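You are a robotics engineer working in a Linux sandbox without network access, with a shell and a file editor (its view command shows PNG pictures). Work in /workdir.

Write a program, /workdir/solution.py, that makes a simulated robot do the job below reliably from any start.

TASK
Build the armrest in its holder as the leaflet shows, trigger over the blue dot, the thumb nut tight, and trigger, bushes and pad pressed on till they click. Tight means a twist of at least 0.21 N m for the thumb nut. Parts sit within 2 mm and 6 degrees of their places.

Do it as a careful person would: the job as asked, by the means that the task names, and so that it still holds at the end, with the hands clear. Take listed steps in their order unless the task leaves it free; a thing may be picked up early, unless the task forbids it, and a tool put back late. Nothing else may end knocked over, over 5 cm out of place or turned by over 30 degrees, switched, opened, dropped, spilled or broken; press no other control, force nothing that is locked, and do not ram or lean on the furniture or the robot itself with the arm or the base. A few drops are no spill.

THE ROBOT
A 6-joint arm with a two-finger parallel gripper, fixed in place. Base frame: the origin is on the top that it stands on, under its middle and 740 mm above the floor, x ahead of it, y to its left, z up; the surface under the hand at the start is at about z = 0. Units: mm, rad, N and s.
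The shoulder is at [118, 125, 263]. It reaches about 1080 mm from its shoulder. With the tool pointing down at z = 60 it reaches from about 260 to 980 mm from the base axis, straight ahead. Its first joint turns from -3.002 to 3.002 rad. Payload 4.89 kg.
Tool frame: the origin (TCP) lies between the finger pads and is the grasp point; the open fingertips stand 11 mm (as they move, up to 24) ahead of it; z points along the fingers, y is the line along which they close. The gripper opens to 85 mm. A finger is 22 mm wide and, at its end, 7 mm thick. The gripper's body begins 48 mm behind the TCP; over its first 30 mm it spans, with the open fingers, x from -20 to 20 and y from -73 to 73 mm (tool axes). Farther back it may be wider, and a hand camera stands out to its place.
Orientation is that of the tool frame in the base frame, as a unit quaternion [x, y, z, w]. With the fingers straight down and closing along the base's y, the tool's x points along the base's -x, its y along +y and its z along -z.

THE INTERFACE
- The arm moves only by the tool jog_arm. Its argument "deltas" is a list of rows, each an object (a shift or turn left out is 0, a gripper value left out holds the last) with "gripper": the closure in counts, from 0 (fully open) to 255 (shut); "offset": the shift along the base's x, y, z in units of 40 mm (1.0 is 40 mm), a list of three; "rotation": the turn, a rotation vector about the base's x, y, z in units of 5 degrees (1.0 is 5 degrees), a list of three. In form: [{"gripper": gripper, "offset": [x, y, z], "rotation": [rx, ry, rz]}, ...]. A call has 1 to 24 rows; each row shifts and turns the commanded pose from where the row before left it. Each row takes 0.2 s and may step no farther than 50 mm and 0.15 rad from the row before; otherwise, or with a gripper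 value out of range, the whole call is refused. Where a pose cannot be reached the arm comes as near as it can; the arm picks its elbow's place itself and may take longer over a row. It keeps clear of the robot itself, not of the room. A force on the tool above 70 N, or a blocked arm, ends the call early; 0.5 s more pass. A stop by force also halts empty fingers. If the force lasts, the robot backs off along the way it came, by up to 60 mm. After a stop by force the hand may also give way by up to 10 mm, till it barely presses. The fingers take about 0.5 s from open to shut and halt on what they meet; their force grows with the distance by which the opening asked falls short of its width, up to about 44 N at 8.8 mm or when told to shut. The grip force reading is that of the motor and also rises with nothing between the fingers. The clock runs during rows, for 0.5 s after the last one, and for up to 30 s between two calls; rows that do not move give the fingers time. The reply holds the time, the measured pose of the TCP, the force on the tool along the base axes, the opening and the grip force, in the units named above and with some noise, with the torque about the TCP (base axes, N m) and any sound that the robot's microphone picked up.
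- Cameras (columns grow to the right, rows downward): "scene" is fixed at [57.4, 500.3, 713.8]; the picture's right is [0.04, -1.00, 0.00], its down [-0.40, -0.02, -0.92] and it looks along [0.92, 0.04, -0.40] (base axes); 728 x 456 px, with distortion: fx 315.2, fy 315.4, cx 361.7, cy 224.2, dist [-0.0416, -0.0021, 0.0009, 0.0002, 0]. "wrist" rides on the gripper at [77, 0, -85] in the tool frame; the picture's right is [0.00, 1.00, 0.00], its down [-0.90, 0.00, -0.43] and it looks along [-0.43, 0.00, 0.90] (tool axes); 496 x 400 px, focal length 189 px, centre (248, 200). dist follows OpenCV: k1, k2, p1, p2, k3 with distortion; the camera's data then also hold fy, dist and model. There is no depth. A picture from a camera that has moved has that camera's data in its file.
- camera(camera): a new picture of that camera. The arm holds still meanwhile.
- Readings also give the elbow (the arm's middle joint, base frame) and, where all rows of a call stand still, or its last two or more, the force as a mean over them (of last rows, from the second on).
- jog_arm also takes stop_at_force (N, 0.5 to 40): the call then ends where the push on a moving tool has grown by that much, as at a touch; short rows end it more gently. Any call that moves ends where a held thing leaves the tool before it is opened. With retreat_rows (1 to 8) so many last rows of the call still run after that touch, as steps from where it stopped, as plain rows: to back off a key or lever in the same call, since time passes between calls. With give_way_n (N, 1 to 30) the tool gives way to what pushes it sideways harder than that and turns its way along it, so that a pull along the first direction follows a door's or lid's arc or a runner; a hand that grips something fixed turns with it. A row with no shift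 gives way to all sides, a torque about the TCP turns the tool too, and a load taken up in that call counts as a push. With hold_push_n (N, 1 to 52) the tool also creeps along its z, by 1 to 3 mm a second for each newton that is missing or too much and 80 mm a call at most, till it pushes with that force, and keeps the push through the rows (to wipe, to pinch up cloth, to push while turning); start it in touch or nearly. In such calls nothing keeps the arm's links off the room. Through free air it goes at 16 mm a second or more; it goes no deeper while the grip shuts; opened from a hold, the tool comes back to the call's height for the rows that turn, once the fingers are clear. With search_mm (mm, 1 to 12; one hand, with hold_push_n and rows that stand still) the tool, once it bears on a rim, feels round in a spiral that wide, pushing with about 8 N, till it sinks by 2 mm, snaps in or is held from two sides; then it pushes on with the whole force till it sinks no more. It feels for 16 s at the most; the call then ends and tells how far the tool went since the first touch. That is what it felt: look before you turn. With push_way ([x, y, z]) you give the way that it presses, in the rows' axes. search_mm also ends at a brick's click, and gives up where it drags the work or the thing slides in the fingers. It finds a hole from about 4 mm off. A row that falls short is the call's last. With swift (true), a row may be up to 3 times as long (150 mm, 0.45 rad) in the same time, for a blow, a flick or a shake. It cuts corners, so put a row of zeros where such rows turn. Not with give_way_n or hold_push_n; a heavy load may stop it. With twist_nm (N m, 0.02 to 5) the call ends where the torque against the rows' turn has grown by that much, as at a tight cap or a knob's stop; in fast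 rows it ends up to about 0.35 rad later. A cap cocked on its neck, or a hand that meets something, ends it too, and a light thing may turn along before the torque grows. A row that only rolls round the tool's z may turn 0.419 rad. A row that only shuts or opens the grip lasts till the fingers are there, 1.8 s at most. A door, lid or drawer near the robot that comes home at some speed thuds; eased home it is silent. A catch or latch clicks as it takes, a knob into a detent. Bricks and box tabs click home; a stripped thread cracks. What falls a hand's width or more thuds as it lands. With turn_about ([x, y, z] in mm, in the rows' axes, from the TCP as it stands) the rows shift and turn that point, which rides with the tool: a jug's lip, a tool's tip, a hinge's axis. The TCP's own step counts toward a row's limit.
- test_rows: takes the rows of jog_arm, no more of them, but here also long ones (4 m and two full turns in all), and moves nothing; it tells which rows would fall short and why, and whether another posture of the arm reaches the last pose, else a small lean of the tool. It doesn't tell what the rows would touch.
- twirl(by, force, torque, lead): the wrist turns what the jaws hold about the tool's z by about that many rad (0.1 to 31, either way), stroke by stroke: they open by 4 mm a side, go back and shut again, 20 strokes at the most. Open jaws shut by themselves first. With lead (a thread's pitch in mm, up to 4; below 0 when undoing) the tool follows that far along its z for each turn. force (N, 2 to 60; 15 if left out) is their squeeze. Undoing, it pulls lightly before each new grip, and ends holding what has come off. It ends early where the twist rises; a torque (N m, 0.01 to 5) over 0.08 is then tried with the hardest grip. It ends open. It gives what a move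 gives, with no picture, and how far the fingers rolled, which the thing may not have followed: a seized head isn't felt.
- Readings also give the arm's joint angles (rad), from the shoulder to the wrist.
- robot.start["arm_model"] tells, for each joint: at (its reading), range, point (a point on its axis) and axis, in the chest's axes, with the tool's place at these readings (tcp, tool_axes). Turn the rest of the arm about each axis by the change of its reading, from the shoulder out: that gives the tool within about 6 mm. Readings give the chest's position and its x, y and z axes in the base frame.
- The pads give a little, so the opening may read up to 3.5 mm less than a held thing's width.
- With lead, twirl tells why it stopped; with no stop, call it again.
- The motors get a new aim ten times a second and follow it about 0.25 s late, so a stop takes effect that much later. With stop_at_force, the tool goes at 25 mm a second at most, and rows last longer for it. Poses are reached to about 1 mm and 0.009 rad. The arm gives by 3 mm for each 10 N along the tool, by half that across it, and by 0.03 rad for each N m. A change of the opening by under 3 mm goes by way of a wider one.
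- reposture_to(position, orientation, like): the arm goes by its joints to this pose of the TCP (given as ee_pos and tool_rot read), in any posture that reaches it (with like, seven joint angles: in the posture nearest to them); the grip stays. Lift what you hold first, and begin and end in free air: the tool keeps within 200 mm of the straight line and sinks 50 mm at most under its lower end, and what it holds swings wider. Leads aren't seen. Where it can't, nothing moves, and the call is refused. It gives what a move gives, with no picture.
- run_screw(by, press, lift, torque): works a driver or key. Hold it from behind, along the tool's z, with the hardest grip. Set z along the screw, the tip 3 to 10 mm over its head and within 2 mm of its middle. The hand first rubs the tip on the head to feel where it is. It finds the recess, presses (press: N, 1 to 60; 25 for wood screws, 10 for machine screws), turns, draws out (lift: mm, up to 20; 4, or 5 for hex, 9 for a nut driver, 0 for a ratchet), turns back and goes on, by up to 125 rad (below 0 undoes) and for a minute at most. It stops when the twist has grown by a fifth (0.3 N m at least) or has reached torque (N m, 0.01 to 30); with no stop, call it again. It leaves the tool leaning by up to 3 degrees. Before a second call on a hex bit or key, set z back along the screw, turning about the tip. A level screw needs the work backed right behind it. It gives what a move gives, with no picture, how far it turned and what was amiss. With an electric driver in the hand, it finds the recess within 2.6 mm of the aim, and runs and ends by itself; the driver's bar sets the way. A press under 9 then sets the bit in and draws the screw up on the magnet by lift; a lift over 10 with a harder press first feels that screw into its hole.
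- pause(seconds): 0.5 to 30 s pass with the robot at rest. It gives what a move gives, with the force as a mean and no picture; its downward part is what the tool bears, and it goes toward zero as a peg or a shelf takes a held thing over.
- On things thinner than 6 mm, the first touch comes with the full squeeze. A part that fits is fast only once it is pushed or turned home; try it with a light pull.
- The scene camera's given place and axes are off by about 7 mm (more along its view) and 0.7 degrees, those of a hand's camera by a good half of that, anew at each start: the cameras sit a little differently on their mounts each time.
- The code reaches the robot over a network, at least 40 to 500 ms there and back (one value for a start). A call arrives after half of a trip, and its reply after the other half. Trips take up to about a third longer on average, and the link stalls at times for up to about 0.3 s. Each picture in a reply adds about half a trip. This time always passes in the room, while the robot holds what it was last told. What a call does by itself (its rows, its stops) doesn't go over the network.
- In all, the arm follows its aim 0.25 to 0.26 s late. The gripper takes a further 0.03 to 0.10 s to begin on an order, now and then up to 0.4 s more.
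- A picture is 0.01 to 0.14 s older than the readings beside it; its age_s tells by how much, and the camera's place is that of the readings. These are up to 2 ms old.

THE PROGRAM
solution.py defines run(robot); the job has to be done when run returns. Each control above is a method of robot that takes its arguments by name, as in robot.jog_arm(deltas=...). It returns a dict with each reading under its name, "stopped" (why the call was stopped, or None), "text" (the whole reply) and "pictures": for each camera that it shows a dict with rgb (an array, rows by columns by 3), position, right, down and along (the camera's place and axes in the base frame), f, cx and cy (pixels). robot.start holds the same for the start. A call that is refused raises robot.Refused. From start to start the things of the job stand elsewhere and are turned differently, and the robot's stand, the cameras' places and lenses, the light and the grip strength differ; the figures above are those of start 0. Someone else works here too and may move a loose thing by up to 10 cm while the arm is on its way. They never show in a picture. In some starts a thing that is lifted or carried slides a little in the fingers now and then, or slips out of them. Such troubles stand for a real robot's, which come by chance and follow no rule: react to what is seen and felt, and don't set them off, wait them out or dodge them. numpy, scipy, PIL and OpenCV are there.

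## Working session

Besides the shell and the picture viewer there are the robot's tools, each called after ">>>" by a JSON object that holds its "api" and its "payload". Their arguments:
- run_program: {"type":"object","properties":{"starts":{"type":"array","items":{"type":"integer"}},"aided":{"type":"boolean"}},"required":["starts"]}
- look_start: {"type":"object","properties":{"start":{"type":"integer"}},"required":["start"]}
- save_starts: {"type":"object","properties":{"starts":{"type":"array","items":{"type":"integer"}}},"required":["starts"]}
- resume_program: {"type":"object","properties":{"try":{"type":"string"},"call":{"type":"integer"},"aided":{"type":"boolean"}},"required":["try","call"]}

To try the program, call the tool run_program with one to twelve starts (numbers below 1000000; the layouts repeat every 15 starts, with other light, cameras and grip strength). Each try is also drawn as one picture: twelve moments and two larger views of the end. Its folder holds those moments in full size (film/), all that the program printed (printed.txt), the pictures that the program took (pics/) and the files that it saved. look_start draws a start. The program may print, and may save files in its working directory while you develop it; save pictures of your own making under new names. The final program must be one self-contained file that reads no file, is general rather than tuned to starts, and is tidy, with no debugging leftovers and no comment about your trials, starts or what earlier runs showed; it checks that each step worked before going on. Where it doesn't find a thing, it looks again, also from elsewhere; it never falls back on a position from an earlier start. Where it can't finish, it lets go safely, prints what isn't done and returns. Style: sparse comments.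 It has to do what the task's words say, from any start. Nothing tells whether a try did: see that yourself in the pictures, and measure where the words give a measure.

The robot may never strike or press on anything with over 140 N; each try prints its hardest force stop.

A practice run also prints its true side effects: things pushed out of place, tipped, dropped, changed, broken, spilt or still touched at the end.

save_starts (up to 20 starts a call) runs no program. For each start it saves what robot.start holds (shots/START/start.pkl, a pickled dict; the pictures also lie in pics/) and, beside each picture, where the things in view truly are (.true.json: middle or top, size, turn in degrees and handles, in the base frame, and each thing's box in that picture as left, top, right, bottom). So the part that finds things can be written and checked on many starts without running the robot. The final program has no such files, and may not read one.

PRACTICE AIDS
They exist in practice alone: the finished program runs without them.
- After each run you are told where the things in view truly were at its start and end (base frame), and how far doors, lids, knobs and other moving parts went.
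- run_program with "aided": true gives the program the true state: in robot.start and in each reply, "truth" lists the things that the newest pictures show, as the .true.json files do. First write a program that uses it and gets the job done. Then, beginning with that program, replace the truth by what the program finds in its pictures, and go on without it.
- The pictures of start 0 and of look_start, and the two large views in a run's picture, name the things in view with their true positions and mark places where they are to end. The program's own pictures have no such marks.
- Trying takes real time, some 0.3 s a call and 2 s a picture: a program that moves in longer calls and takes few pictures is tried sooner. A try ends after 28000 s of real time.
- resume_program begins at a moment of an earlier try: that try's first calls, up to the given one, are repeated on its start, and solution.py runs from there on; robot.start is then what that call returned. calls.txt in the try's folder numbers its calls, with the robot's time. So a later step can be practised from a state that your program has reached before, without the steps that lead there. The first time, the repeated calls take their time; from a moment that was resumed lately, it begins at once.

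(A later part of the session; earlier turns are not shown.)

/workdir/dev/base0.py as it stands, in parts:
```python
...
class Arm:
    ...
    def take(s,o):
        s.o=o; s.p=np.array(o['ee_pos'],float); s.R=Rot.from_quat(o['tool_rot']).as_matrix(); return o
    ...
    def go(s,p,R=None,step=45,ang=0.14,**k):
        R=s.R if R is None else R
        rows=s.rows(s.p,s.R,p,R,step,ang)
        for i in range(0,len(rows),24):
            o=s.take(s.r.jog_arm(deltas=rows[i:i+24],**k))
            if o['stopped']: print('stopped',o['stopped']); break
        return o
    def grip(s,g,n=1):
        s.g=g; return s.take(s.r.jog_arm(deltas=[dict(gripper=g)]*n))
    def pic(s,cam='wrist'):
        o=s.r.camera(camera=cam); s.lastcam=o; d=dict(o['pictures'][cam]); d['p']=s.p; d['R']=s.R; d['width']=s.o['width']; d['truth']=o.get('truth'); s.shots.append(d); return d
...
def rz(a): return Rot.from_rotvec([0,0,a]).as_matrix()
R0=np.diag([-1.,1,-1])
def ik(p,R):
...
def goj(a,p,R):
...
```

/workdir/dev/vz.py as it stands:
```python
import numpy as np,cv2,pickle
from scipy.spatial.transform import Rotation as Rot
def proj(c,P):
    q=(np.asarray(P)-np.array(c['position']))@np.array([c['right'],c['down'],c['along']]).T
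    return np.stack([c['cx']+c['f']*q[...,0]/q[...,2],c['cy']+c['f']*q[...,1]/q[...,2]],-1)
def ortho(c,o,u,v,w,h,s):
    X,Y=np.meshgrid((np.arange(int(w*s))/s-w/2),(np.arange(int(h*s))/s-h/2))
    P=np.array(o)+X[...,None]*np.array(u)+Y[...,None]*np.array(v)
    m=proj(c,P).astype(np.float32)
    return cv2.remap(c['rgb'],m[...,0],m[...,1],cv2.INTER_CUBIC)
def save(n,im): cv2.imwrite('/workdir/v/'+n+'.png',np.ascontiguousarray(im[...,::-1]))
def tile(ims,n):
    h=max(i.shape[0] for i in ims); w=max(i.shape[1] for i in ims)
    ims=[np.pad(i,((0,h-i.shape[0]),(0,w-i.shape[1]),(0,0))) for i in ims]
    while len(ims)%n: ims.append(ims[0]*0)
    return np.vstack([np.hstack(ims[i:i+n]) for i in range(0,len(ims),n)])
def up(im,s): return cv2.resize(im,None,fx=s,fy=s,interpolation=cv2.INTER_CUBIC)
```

View /workdir/v/a.png

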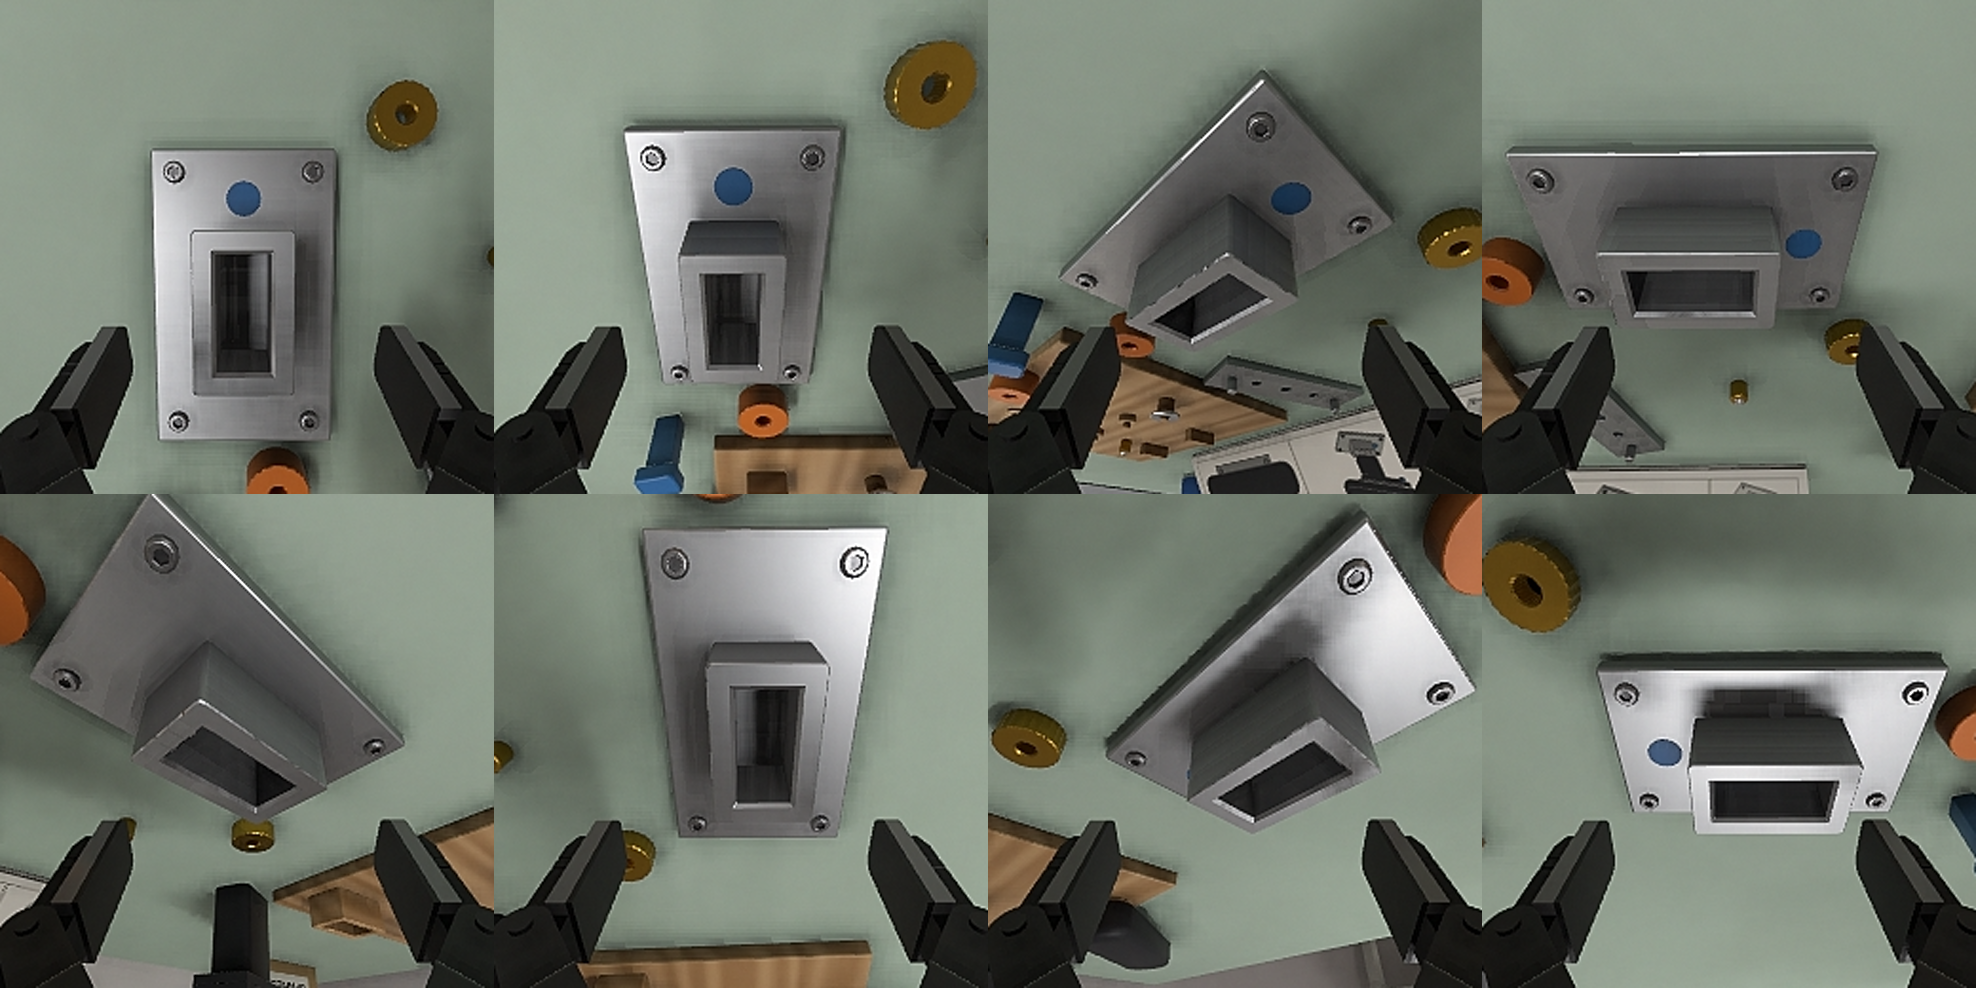

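View /workdir/v/b.png

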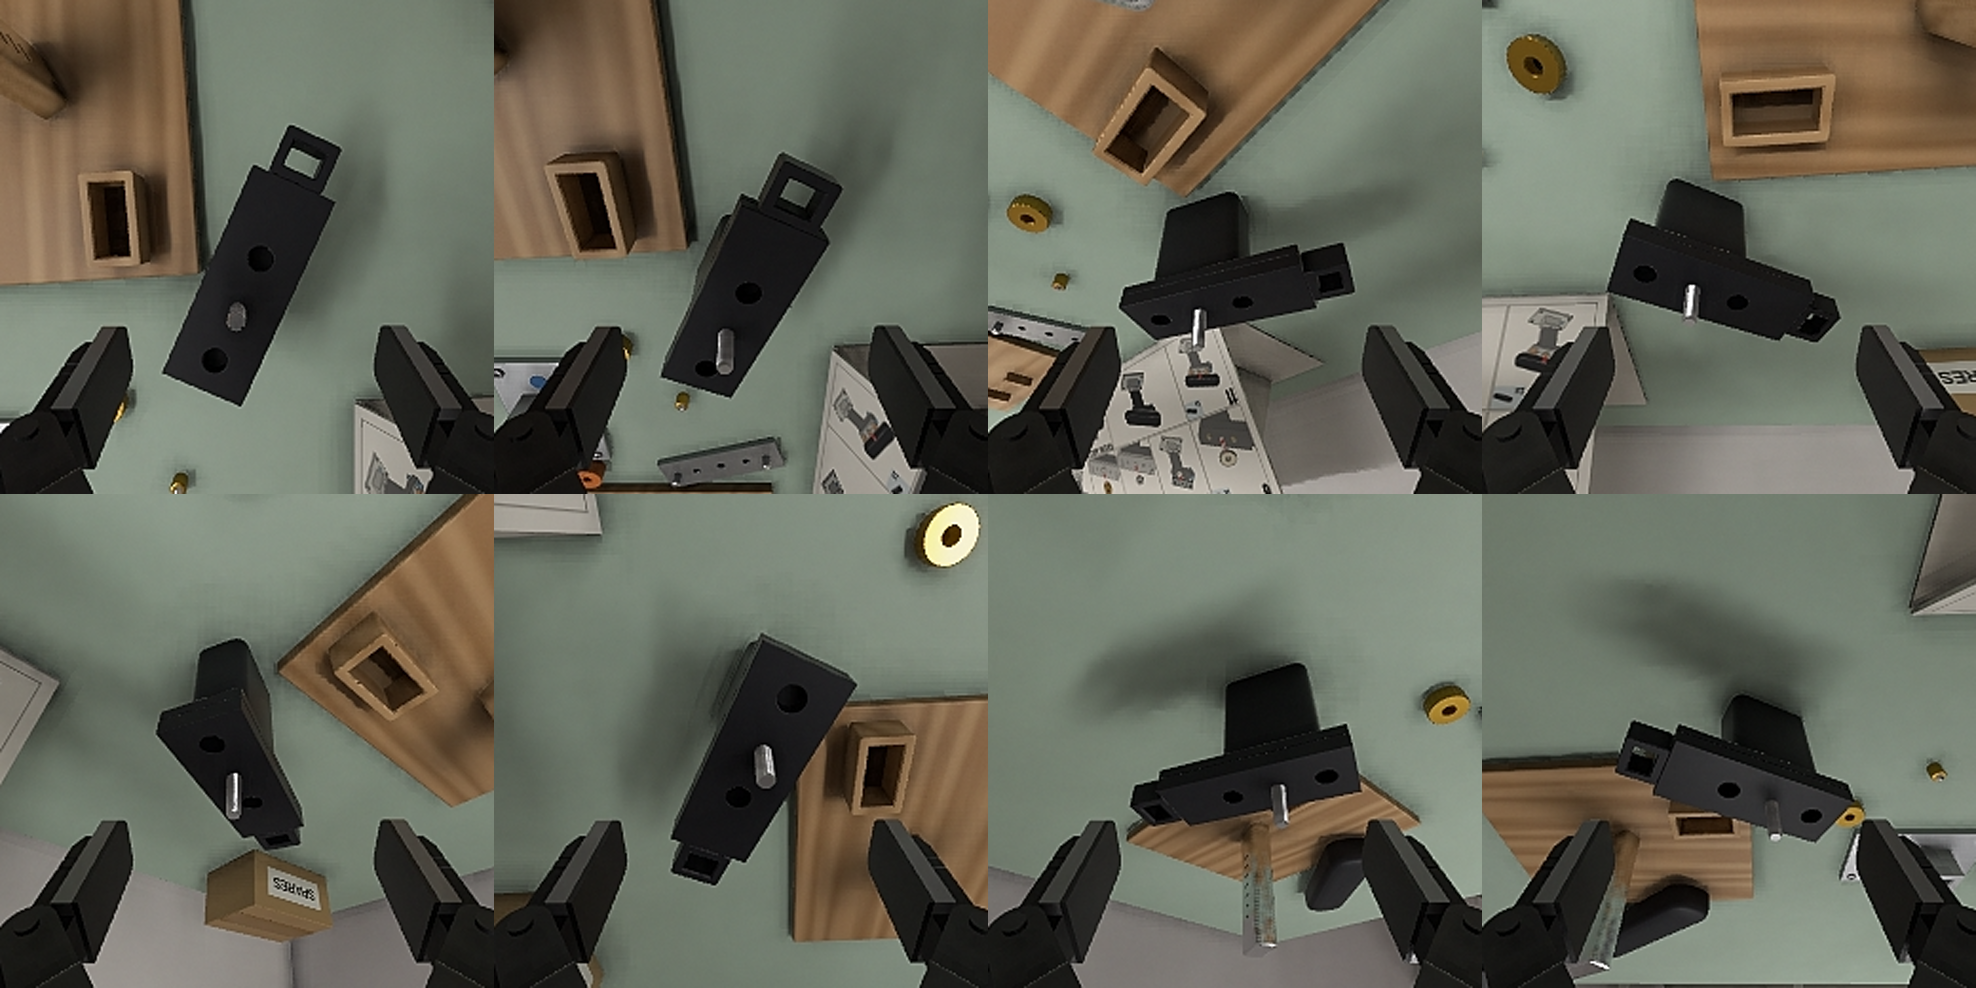

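```bash
cd /workdir; python3 -c "
import sys; sys.path.insert(0,'dev')
from vz import *
S=pickle.load(open('runs/005_start7/shots.pkl','rb'))
S5=pickle.load(open('runs/005_start5/shots.pkl','rb'))
save('a',tile([up(s['rgb'][90:350,178:318],2.2) for s in S if s['tg']==3][:6]+[up(s['rgb'][90:350,178:318],2.2) for s in S5 if s['tg']==1][:6],6))
c=lambda s,r,z:up(s['rgb'][200-r:200+r,248-r:248+r],z)
save('b',tile([c(s,150,1.2) for s in S if s['tg']==4][::2][:5]+[c(s,90,2) for s in S if s['tg']==2][:5]+[c(s,36,5) for s in S if s['tg']==5][:5]+[c(s,30,6) for s in S if s['tg']==6][:2]+[c(s,20,9) for s in S5 if s['tg']==2][:3],5))
"
```

```text
(no output)
```

View /workdir/v/a.png

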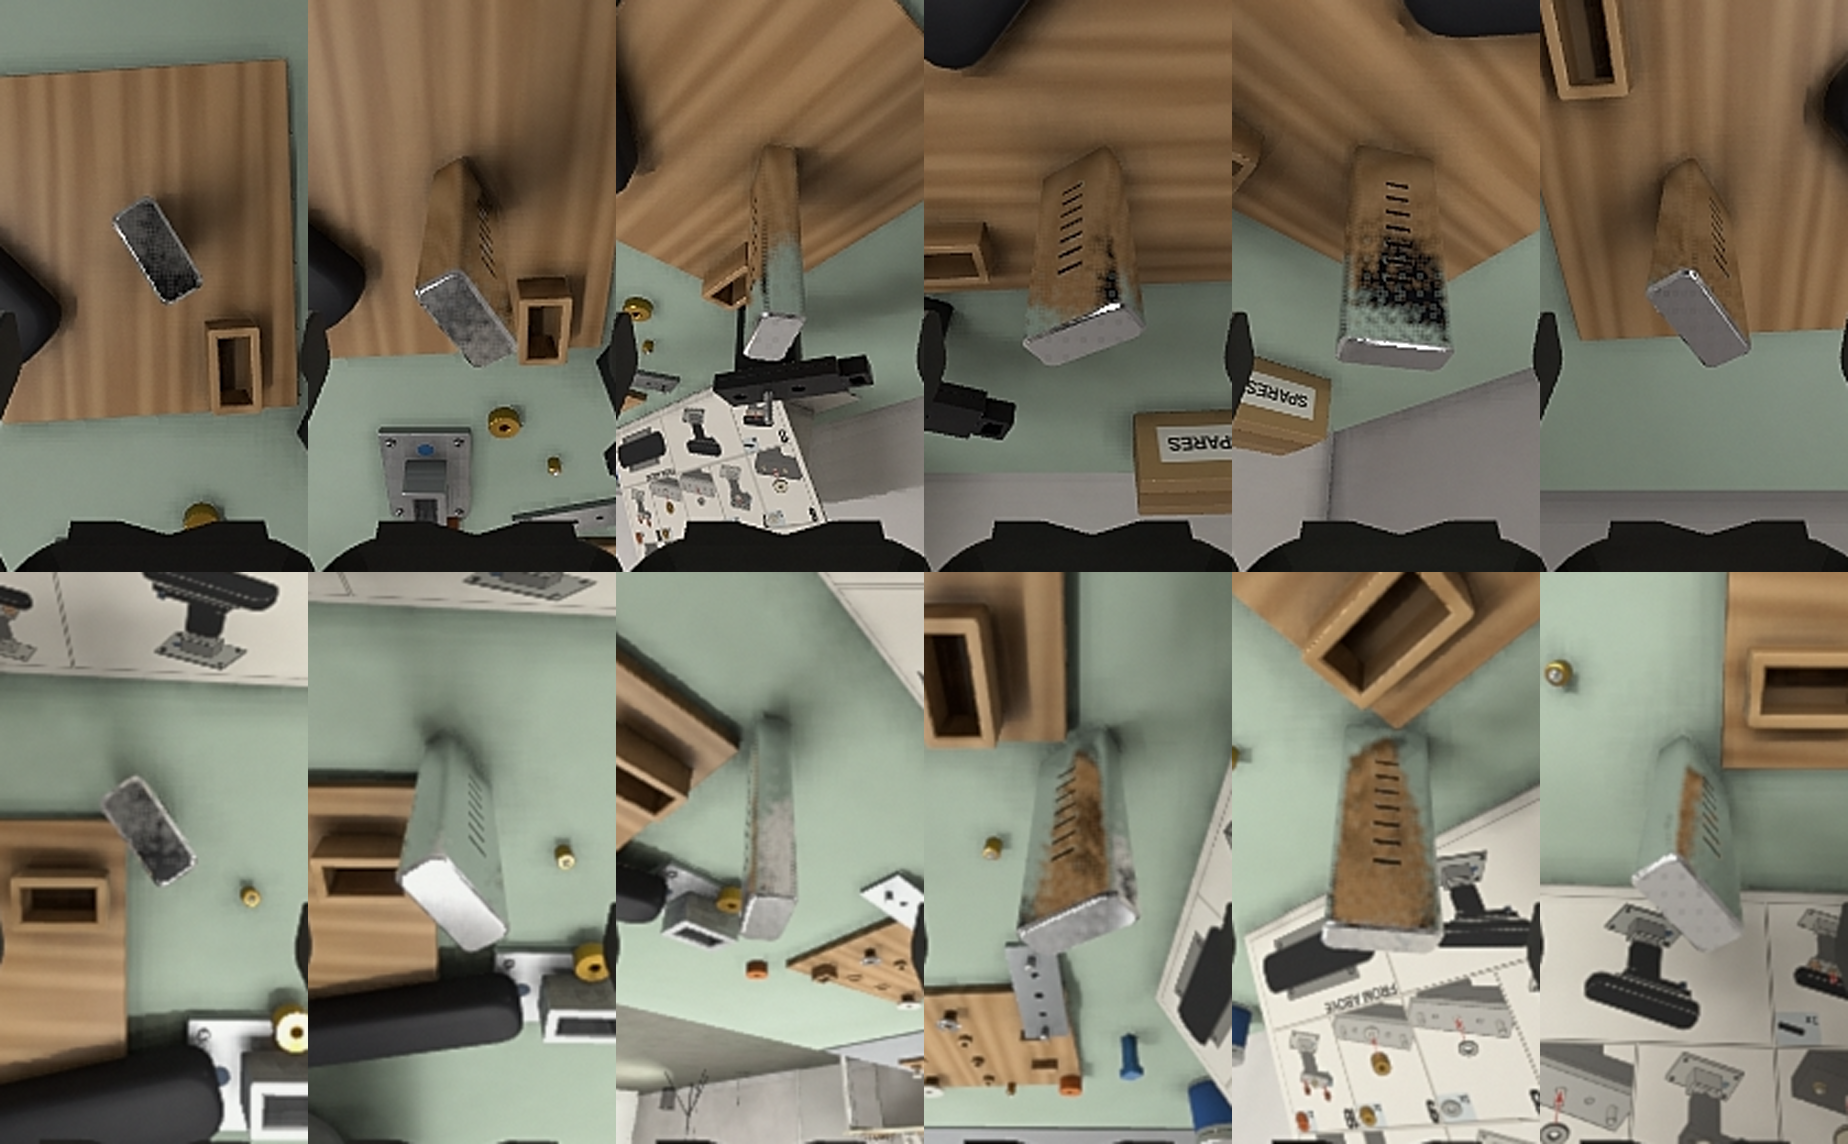

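View /workdir/v/b.png

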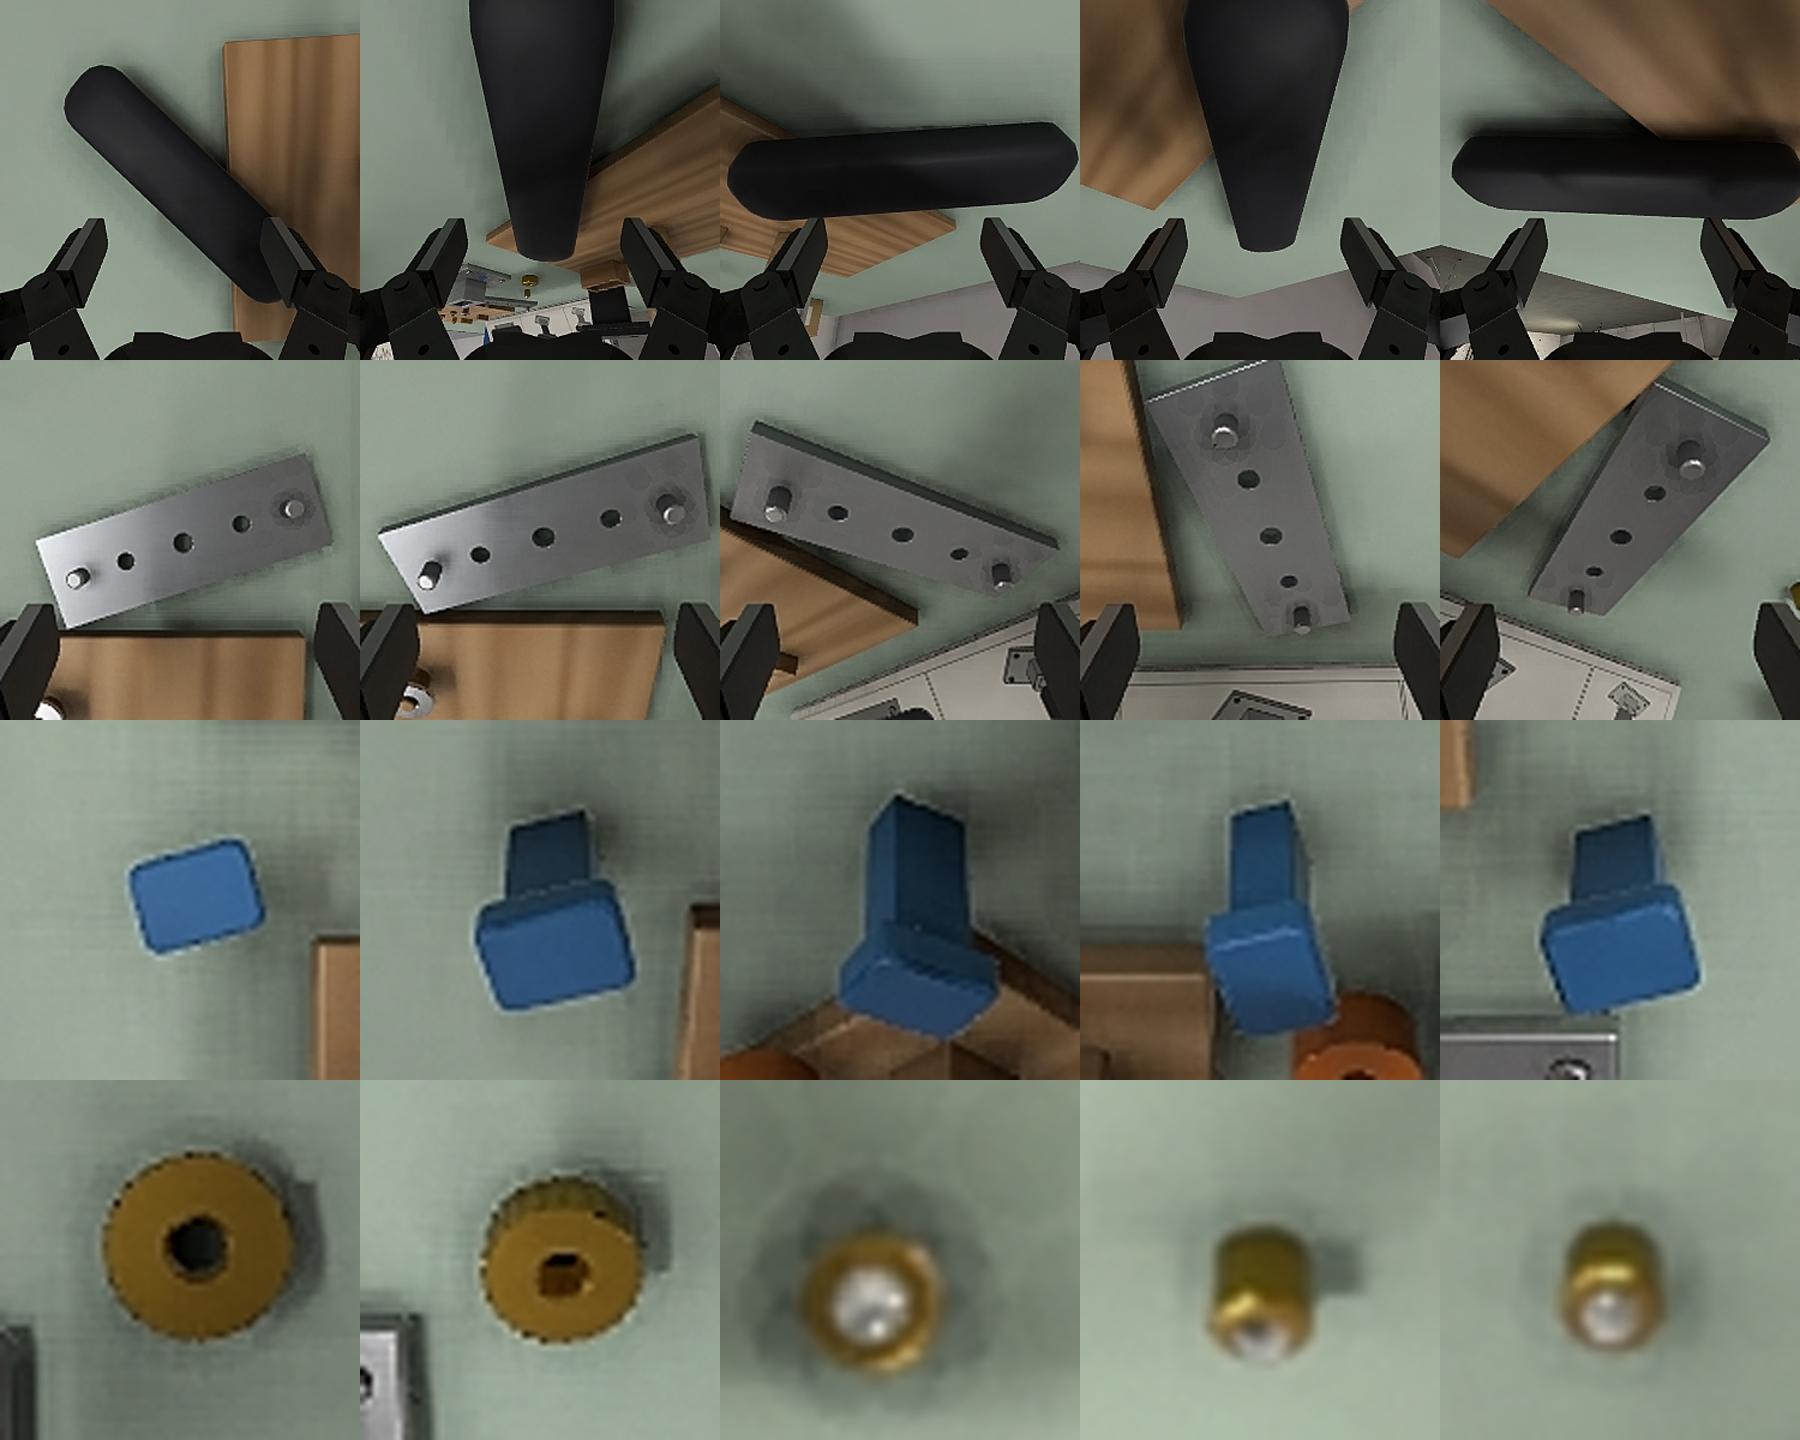

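```bash
cd /workdir; cat > dev/e3.py <<'E'
def run(robot):
    np.set_printoptions(precision=2,suppress=True)
    a=Arm(robot); a.go([500,0,300],R0)
    def row(d=(0,0,0),w=(0,0,0),n=1,g=None,**k):
        if g is not None: a.g=g
        p=a.p; R=a.R
        o=a.take(robot.jog_arm(deltas=[dict(gripper=a.g,offset=list(np.array(d)/40/n),rotation=list(np.array(w)/5/n))]*n,**k))
        print(d,w,n,'->',a.p-p,np.degrees(Rot.from_matrix(a.R@R.T).as_rotvec()),'p',a.p,'F',o['ft_force'],o['stopped'] or '',o['clock']); return o
    row(); row(n=3); row((100,0,0),n=3); row(); row(n=3)
    for d in [(.5,0,0)]*3+[(-.5,0,0)]*3+[(0,1,0)]*2+[(0,-1,0)]*2+[(0,0,-1)]*2+[(0,0,1)]*2: row(d)
    for w in [(.5,0,0)]*2+[(-.5,0,0)]*2+[(0,0,1)]*2+[(0,0,-1)]*2: row(w=w)
    a.go([420,-100,150],R0)
    for g in (0,60,120,170,200,215,225,235,255):
        a.grip(g); print(g,a.o['width'],a.o['grasp_force'],a.o['clock']); a.pic()
    a.go([420,-100,45],R0)
    o=row((0,0,-30),n=10,stop_at_force=3); print(o['text'][:o['text'].find('joint an')],o['text'][o['text'].find('chest axes'):])
    row(n=3)
    for i in range(4): row((0,0,-2))
    row((2,0,0)); row((-2,0,0)); row((0,0,20)); a.pic()
    c=robot.start['pictures']['scene']
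    t=c['position']+c['along']*330
    a.grip(0)
    a.go([420,-100,330]); 
    for k in range(3):
        p=t+[0,0,-60]; R=rz(np.arctan2(c['along'][1],c['along'][0])+[0,1.57,-1.57][k])@R0
        if ik(p,R) is not None and abs(ik(p,R)[5])<3: goj(a,p,R); a.pic('scene')
    a.save()
E
cat dev/base0.py dev/e3.py > solution.py
```

```text
(no output)
```

>>> {"api": "run_program", "payload": {"starts": [12]}}

```text
start 12: the program ran to its end; ended at 69 s after 67 calls; force stops 0; side effects: none; picture: runs/006_start12/film.png
truly, at the start (base frame, mm): armrest column middle [1097.0, 166.0, 72.0], turned 85.0 degrees; armrest sleeve middle [810.0, 91.0, 56.0], turned 55.0 degrees; ball plunger middle [555.0, -21.0, 20.0], turned -61.0 degrees; ball plunger middle [790.0, -1.0, 8.0], turned 172.0 degrees; glide ring middle [497.0, 172.0, 26.0], turned 178.0 degrees; swivel plate middle [660.0, 268.0, 9.0], turned -60.0 degrees; steel washer middle [674.0, 91.0, 25.0], turned 178.0 degrees; height trigger middle [612.0, 138.0, 34.0], turned -180.0 degrees; pad bush middle [494.0, 296.0, 8.0], turned -73.0 degrees; pad bush middle [505.0, 224.0, 8.0], turned 172.0 degrees; soft arm pad middle [1038.0, 311.0, 21.0], turned -163.0 degrees; small parts board middle [584.0, 89.0, 15.0], turned 178.0 degrees
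truly, at the end (base frame, mm): armrest column middle [1097.0, 166.0, 72.0], turned 85.0 degrees; armrest sleeve middle [810.0, 91.0, 56.0], turned 55.0 degrees; ball plunger middle [555.0, -21.0, 20.0], turned -61.0 degrees; ball plunger middle [790.0, -1.0, 8.0], turned 172.0 degrees; glide ring middle [497.0, 172.0, 26.0], turned 178.0 degrees; swivel plate middle [660.0, 268.0, 9.0], turned -60.0 degrees; steel washer middle [674.0, 91.0, 25.0], turned 178.0 degrees; height trigger middle [612.0, 138.0, 34.0], turned -180.0 degrees; pad bush middle [494.0, 296.0, 8.0], turned -73.0 degrees; pad bush middle [505.0, 224.0, 8.0], turned 172.0 degrees; soft arm pad middle [1038.0, 311.0, 21.0], turned -163.0 degrees
 (0.5, 0, 0) 1 -> [-0.7 -0.6 -0.1] [0.46 0.   0.  ] p [599.    0.4 299.7] F [-0.6, 0.7, -1.1]  19.6
(0, 0, 0) (0.5, 0, 0) 1 -> [ 0.3 -0.1  0. ] [0.57 0.   0.  ] p [599.3   0.3 299.7] F [0.3, -0.2, 0.8]  20.4
(0, 0, 0) (-0.5, 0, 0) 1 -> [-0.1  0.5 -0.1] [-0.69  0.    0.  ] p [599.2   0.8 299.6] F [-0.5, 0.3, -0.2]  21.2
(0, 0, 0) (-0.5, 0, 0) 1 -> [ 0.  -0.1  0. ] [-0.46  0.    0.  ] p [599.2   0.7 299.6] F [0.2, 0.6, -0.5]  22.0
(0, 0, 0) (0, 0, 1) 1 -> [0. 0. 0.] [0.11 0.   1.03] p [599.2   0.7 299.6] F [0.6, 0.3, -0.3]  22.8
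(0, 0, 0) (0, 0, 1) 1 -> [ 0.7 -0.4  0.1] [0.   0.   1.03] p [599.9   0.3 299.7] F [-0.3, 0.1, 0.5]  23.6
(0, 0, 0) (0, 0, -1) 1 -> [-0.1  0.  -0.1] [ 0.    0.   -1.03] p [599.8   0.3 299.6] F [0.3, -0.7, 0.9]  24.4
(0, 0, 0) (0, 0, -1) 1 -> [0. 0. 0.] [ 0.    0.   -1.03] p [599.8   0.3 299.6] F [0.4, 0.0, 0.4]  25.3
0 85.0 0.0 27.9
60 65.2 0.0 29.1
120 45.0 0.1 30.3
170 27.9 0.0 31.5
200 18.0 0.1 32.7
215 13.1 0.1 33.9
225 10.0 0.1 35.4
235 6.2 0.1 36.9
255 0.1 27.3 38.1
(0, 0, -30) (0, 0, 0) 10 -> [  1.2  -1.  -20.1] [-0.11 -0.11  0.  ] p [ 421.1 -100.4   23.9] F [0.2, -0.6, 0.5] stopped in row 9: the force on the tool changed by as much as was asked; the commanded pose now lies on the row's line, as far along as the tool got 42.0
clock: 42.0
ee_pos: [421.1, -100.4, 23.9]
tool_rot: [0.0, 1.0, 0.0, 0.0]
ft_force: [0.2, -0.6, 0.5]
torque: [-0.01, -0.01, 0.0]
width: 0.1
grasp_force: 27.1
 chest axes: [[1.0, 0.0, 0.0], [0.0, 1.0, 0.0], [0.0, 0.0, 1.0]]
stopped in row 9: the force on the tool changed by as much as was asked; the commanded pose now lies on the row's line, as far along as the tool got
(0, 0, 0) (0, 0, 0) 3 -> [0. 0. 0.] [0. 0. 0.] p [ 421.1 -100.4   23.9] F [-0.6, 0.2, 0.2]  43.2
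(0, 0, -2) (0, 0, 0) 1 -> [0. 0. 0.] [0. 0. 0.] p [ 421.1 -100.4   23.9] F [-1.1, 0.9, 6.2]  44.0
(0, 0, -2) (0, 0, 0) 1 -> [0.  0.1 0. ] [-0.11 -0.11  0.  ] p [ 421.1 -100.3   23.9] F [0.0, -0.5, 12.2]  44.8
(0, 0, -2) (0, 0, 0) 1 -> [ 0.   0.  -0.1] [0. 0. 0.] p [ 421.1 -100.3   23.8] F [-0.8, 1.0, 17.5]  45.6
(0, 0, -2) (0, 0, 0) 1 -> [ 0.  -0.1  0. ] [0.11 0.11 0.  ] p [ 421.1 -100.4   23.8] F [-4.1, 3.3, 22.2]  46.5
(2, 0, 0) (0, 0, 0) 1 -> [0.1 0.  0. ] [0.   0.11 0.  ] p [ 421.2 -100.4   23.8] F [-8.5, 1.9, 24.5]  47.3
(-2, 0, 0) (0, 0, 0) 1 -> [-0.1  0.   0. ] [ 0.   -0.11  0.  ] p [ 421.1 -100.4   23.8] F [-2.0, 1.1, 21.0]  48.1
(0, 0, 20) (0, 0, 0) 1 -> [-0.3  0.  13.5] [0.11 0.   0.  ] p [ 420.8 -100.4   37.3] F [0.8, 0.1, -0.7]  48.9
```

```bash
cd /workdir; head -21 runs/006_start12/printed.txt; python3 -c "
import sys; sys.path.insert(0,'dev')
from vz import *
S=pickle.load(open('runs/006_start12/shots.pkl','rb'))
g=lambda im:(255*(im/255.)**0.6).astype('uint8')
save('a',tile([g(S[i]['rgb'][180:]) for i in (0,2,3,5,8,9)]+[g(s['rgb'][:400,120:616]) for s in S[10:]],3))
"
```

```text
(0, 0, 0) (0, 0, 0) 1 -> [0.  0.1 0. ] [-0.11  0.    0.  ] p [501.6  -2.3 300.4] F [-0.7, 0.1, -0.1]  2.8
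(0, 0, 0) (0, 0, 0) 3 -> [0. 0. 0.] [0. 0. 0.] p [501.6  -2.3 300.4] F [-0.3, -0.7, 1.1]  4.0
(100, 0, 0) (0, 0, 0) 3 -> [100.1   0.7  -0.3] [-0.11  0.23  0.  ] p [601.7  -1.6 300.1] F [0.2, 0.4, -0.1]  5.2
(0, 0, 0) (0, 0, 0) 1 -> [-0.6 -0.3 -0.2] [ 0.11 -0.23  0.  ] p [601.1  -1.9 299.9] F [-0.9, -1.0, -0.2]  6.0
(0, 0, 0) (0, 0, 0) 3 -> [0. 0. 0.] [0. 0. 0.] p [601.1  -1.9 299.9] F [0.3, 0.3, 0.5]  7.2
(0.5, 0, 0) (0, 0, 0) 1 -> [0.8 1.  0.2] [0. 0. 0.] p [601.9  -0.9 300.1] F [0.5, -0.7, 0.0]  8.1
(0.5, 0, 0) (0, 0, 0) 1 -> [-0.1  0.  -0.1] [0. 0. 0.] p [601.8  -0.9 300. ] F [0.3, 0.0, 0.2]  8.9
(0.5, 0, 0) (0, 0, 0) 1 -> [0.9 0.6 0.1] [0. 0. 0.] p [602.7  -0.3 300.1] F [-0.2, -0.4, 0.0]  9.7
(-0.5, 0, 0) (0, 0, 0) 1 -> [-1.5 -0.1 -0.1] [0. 0. 0.] p [601.2  -0.4 300. ] F [0.0, -0.2, -0.1]  10.6
(-0.5, 0, 0) (0, 0, 0) 1 -> [0. 0. 0.] [0. 0. 0.] p [601.2  -0.4 300. ] F [0.8, 0.6, 0.5]  11.4
(-0.5, 0, 0) (0, 0, 0) 1 -> [-0.7  0.8 -0.1] [0. 0. 0.] p [600.5   0.4 299.9] F [0.1, 0.8, -0.7]  12.2
(0, 1, 0) (0, 0, 0) 1 -> [-0.7  0.7 -0.2] [0. 0. 0.] p [599.8   1.1 299.7] F [-0.5, -0.6, -0.3]  13.0
(0, 1, 0) (0, 0, 0) 1 -> [0.8 0.8 0.2] [0. 0. 0.] p [600.6   1.9 299.9] F [-0.8, 0.1, -0.3]  13.8
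(0, -1, 0) (0, 0, 0) 1 -> [0. 0. 0.] [0. 0. 0.] p [600.6   1.9 299.9] F [-0.2, 0.9, 0.0]  14.6
(0, -1, 0) (0, 0, 0) 1 -> [-0.9 -0.8  0.1] [0. 0. 0.] p [599.7   1.1 300. ] F [0.2, 0.0, 0.1]  15.5
(0, 0, -1) (0, 0, 0) 1 -> [ 0.1 -0.1 -1.2] [0. 0. 0.] p [599.8   1.  298.8] F [-0.1, 0.2, -0.4]  16.3
(0, 0, -1) (0, 0, 0) 1 -> [-0.7 -0.7 -1.1] [0. 0. 0.] p [599.1   0.3 297.7] F [-0.2, 0.7, -0.2]  17.1
(0, 0, 1) (0, 0, 0) 1 -> [0.6 0.7 1.1] [0. 0. 0.] p [599.7   1.  298.8] F [0.6, -0.1, 0.2]  17.9
(0, 0, 1) (0, 0, 0) 1 -> [0. 0. 1.] [0. 0. 0.] p [599.7   1.  299.8] F [-0.5, 0.6, 0.3]  18.7
(0, 0, 0) (0.5, 0, 0) 1 -> [-0.7 -0.6 -0.1] [0.46 0.   0.  ] p [599.    0.4 299.7] F [-0.6, 0.7, -1.1]  19.6
(0, 0, 0) (0.5, 0, 0) 1 -> [ 0.3 -0.1  0. ] [0.57 0.   0.  ] p [599.3   0.3 299.7] F [0.3, -0.2, 0.8]  20.4
```

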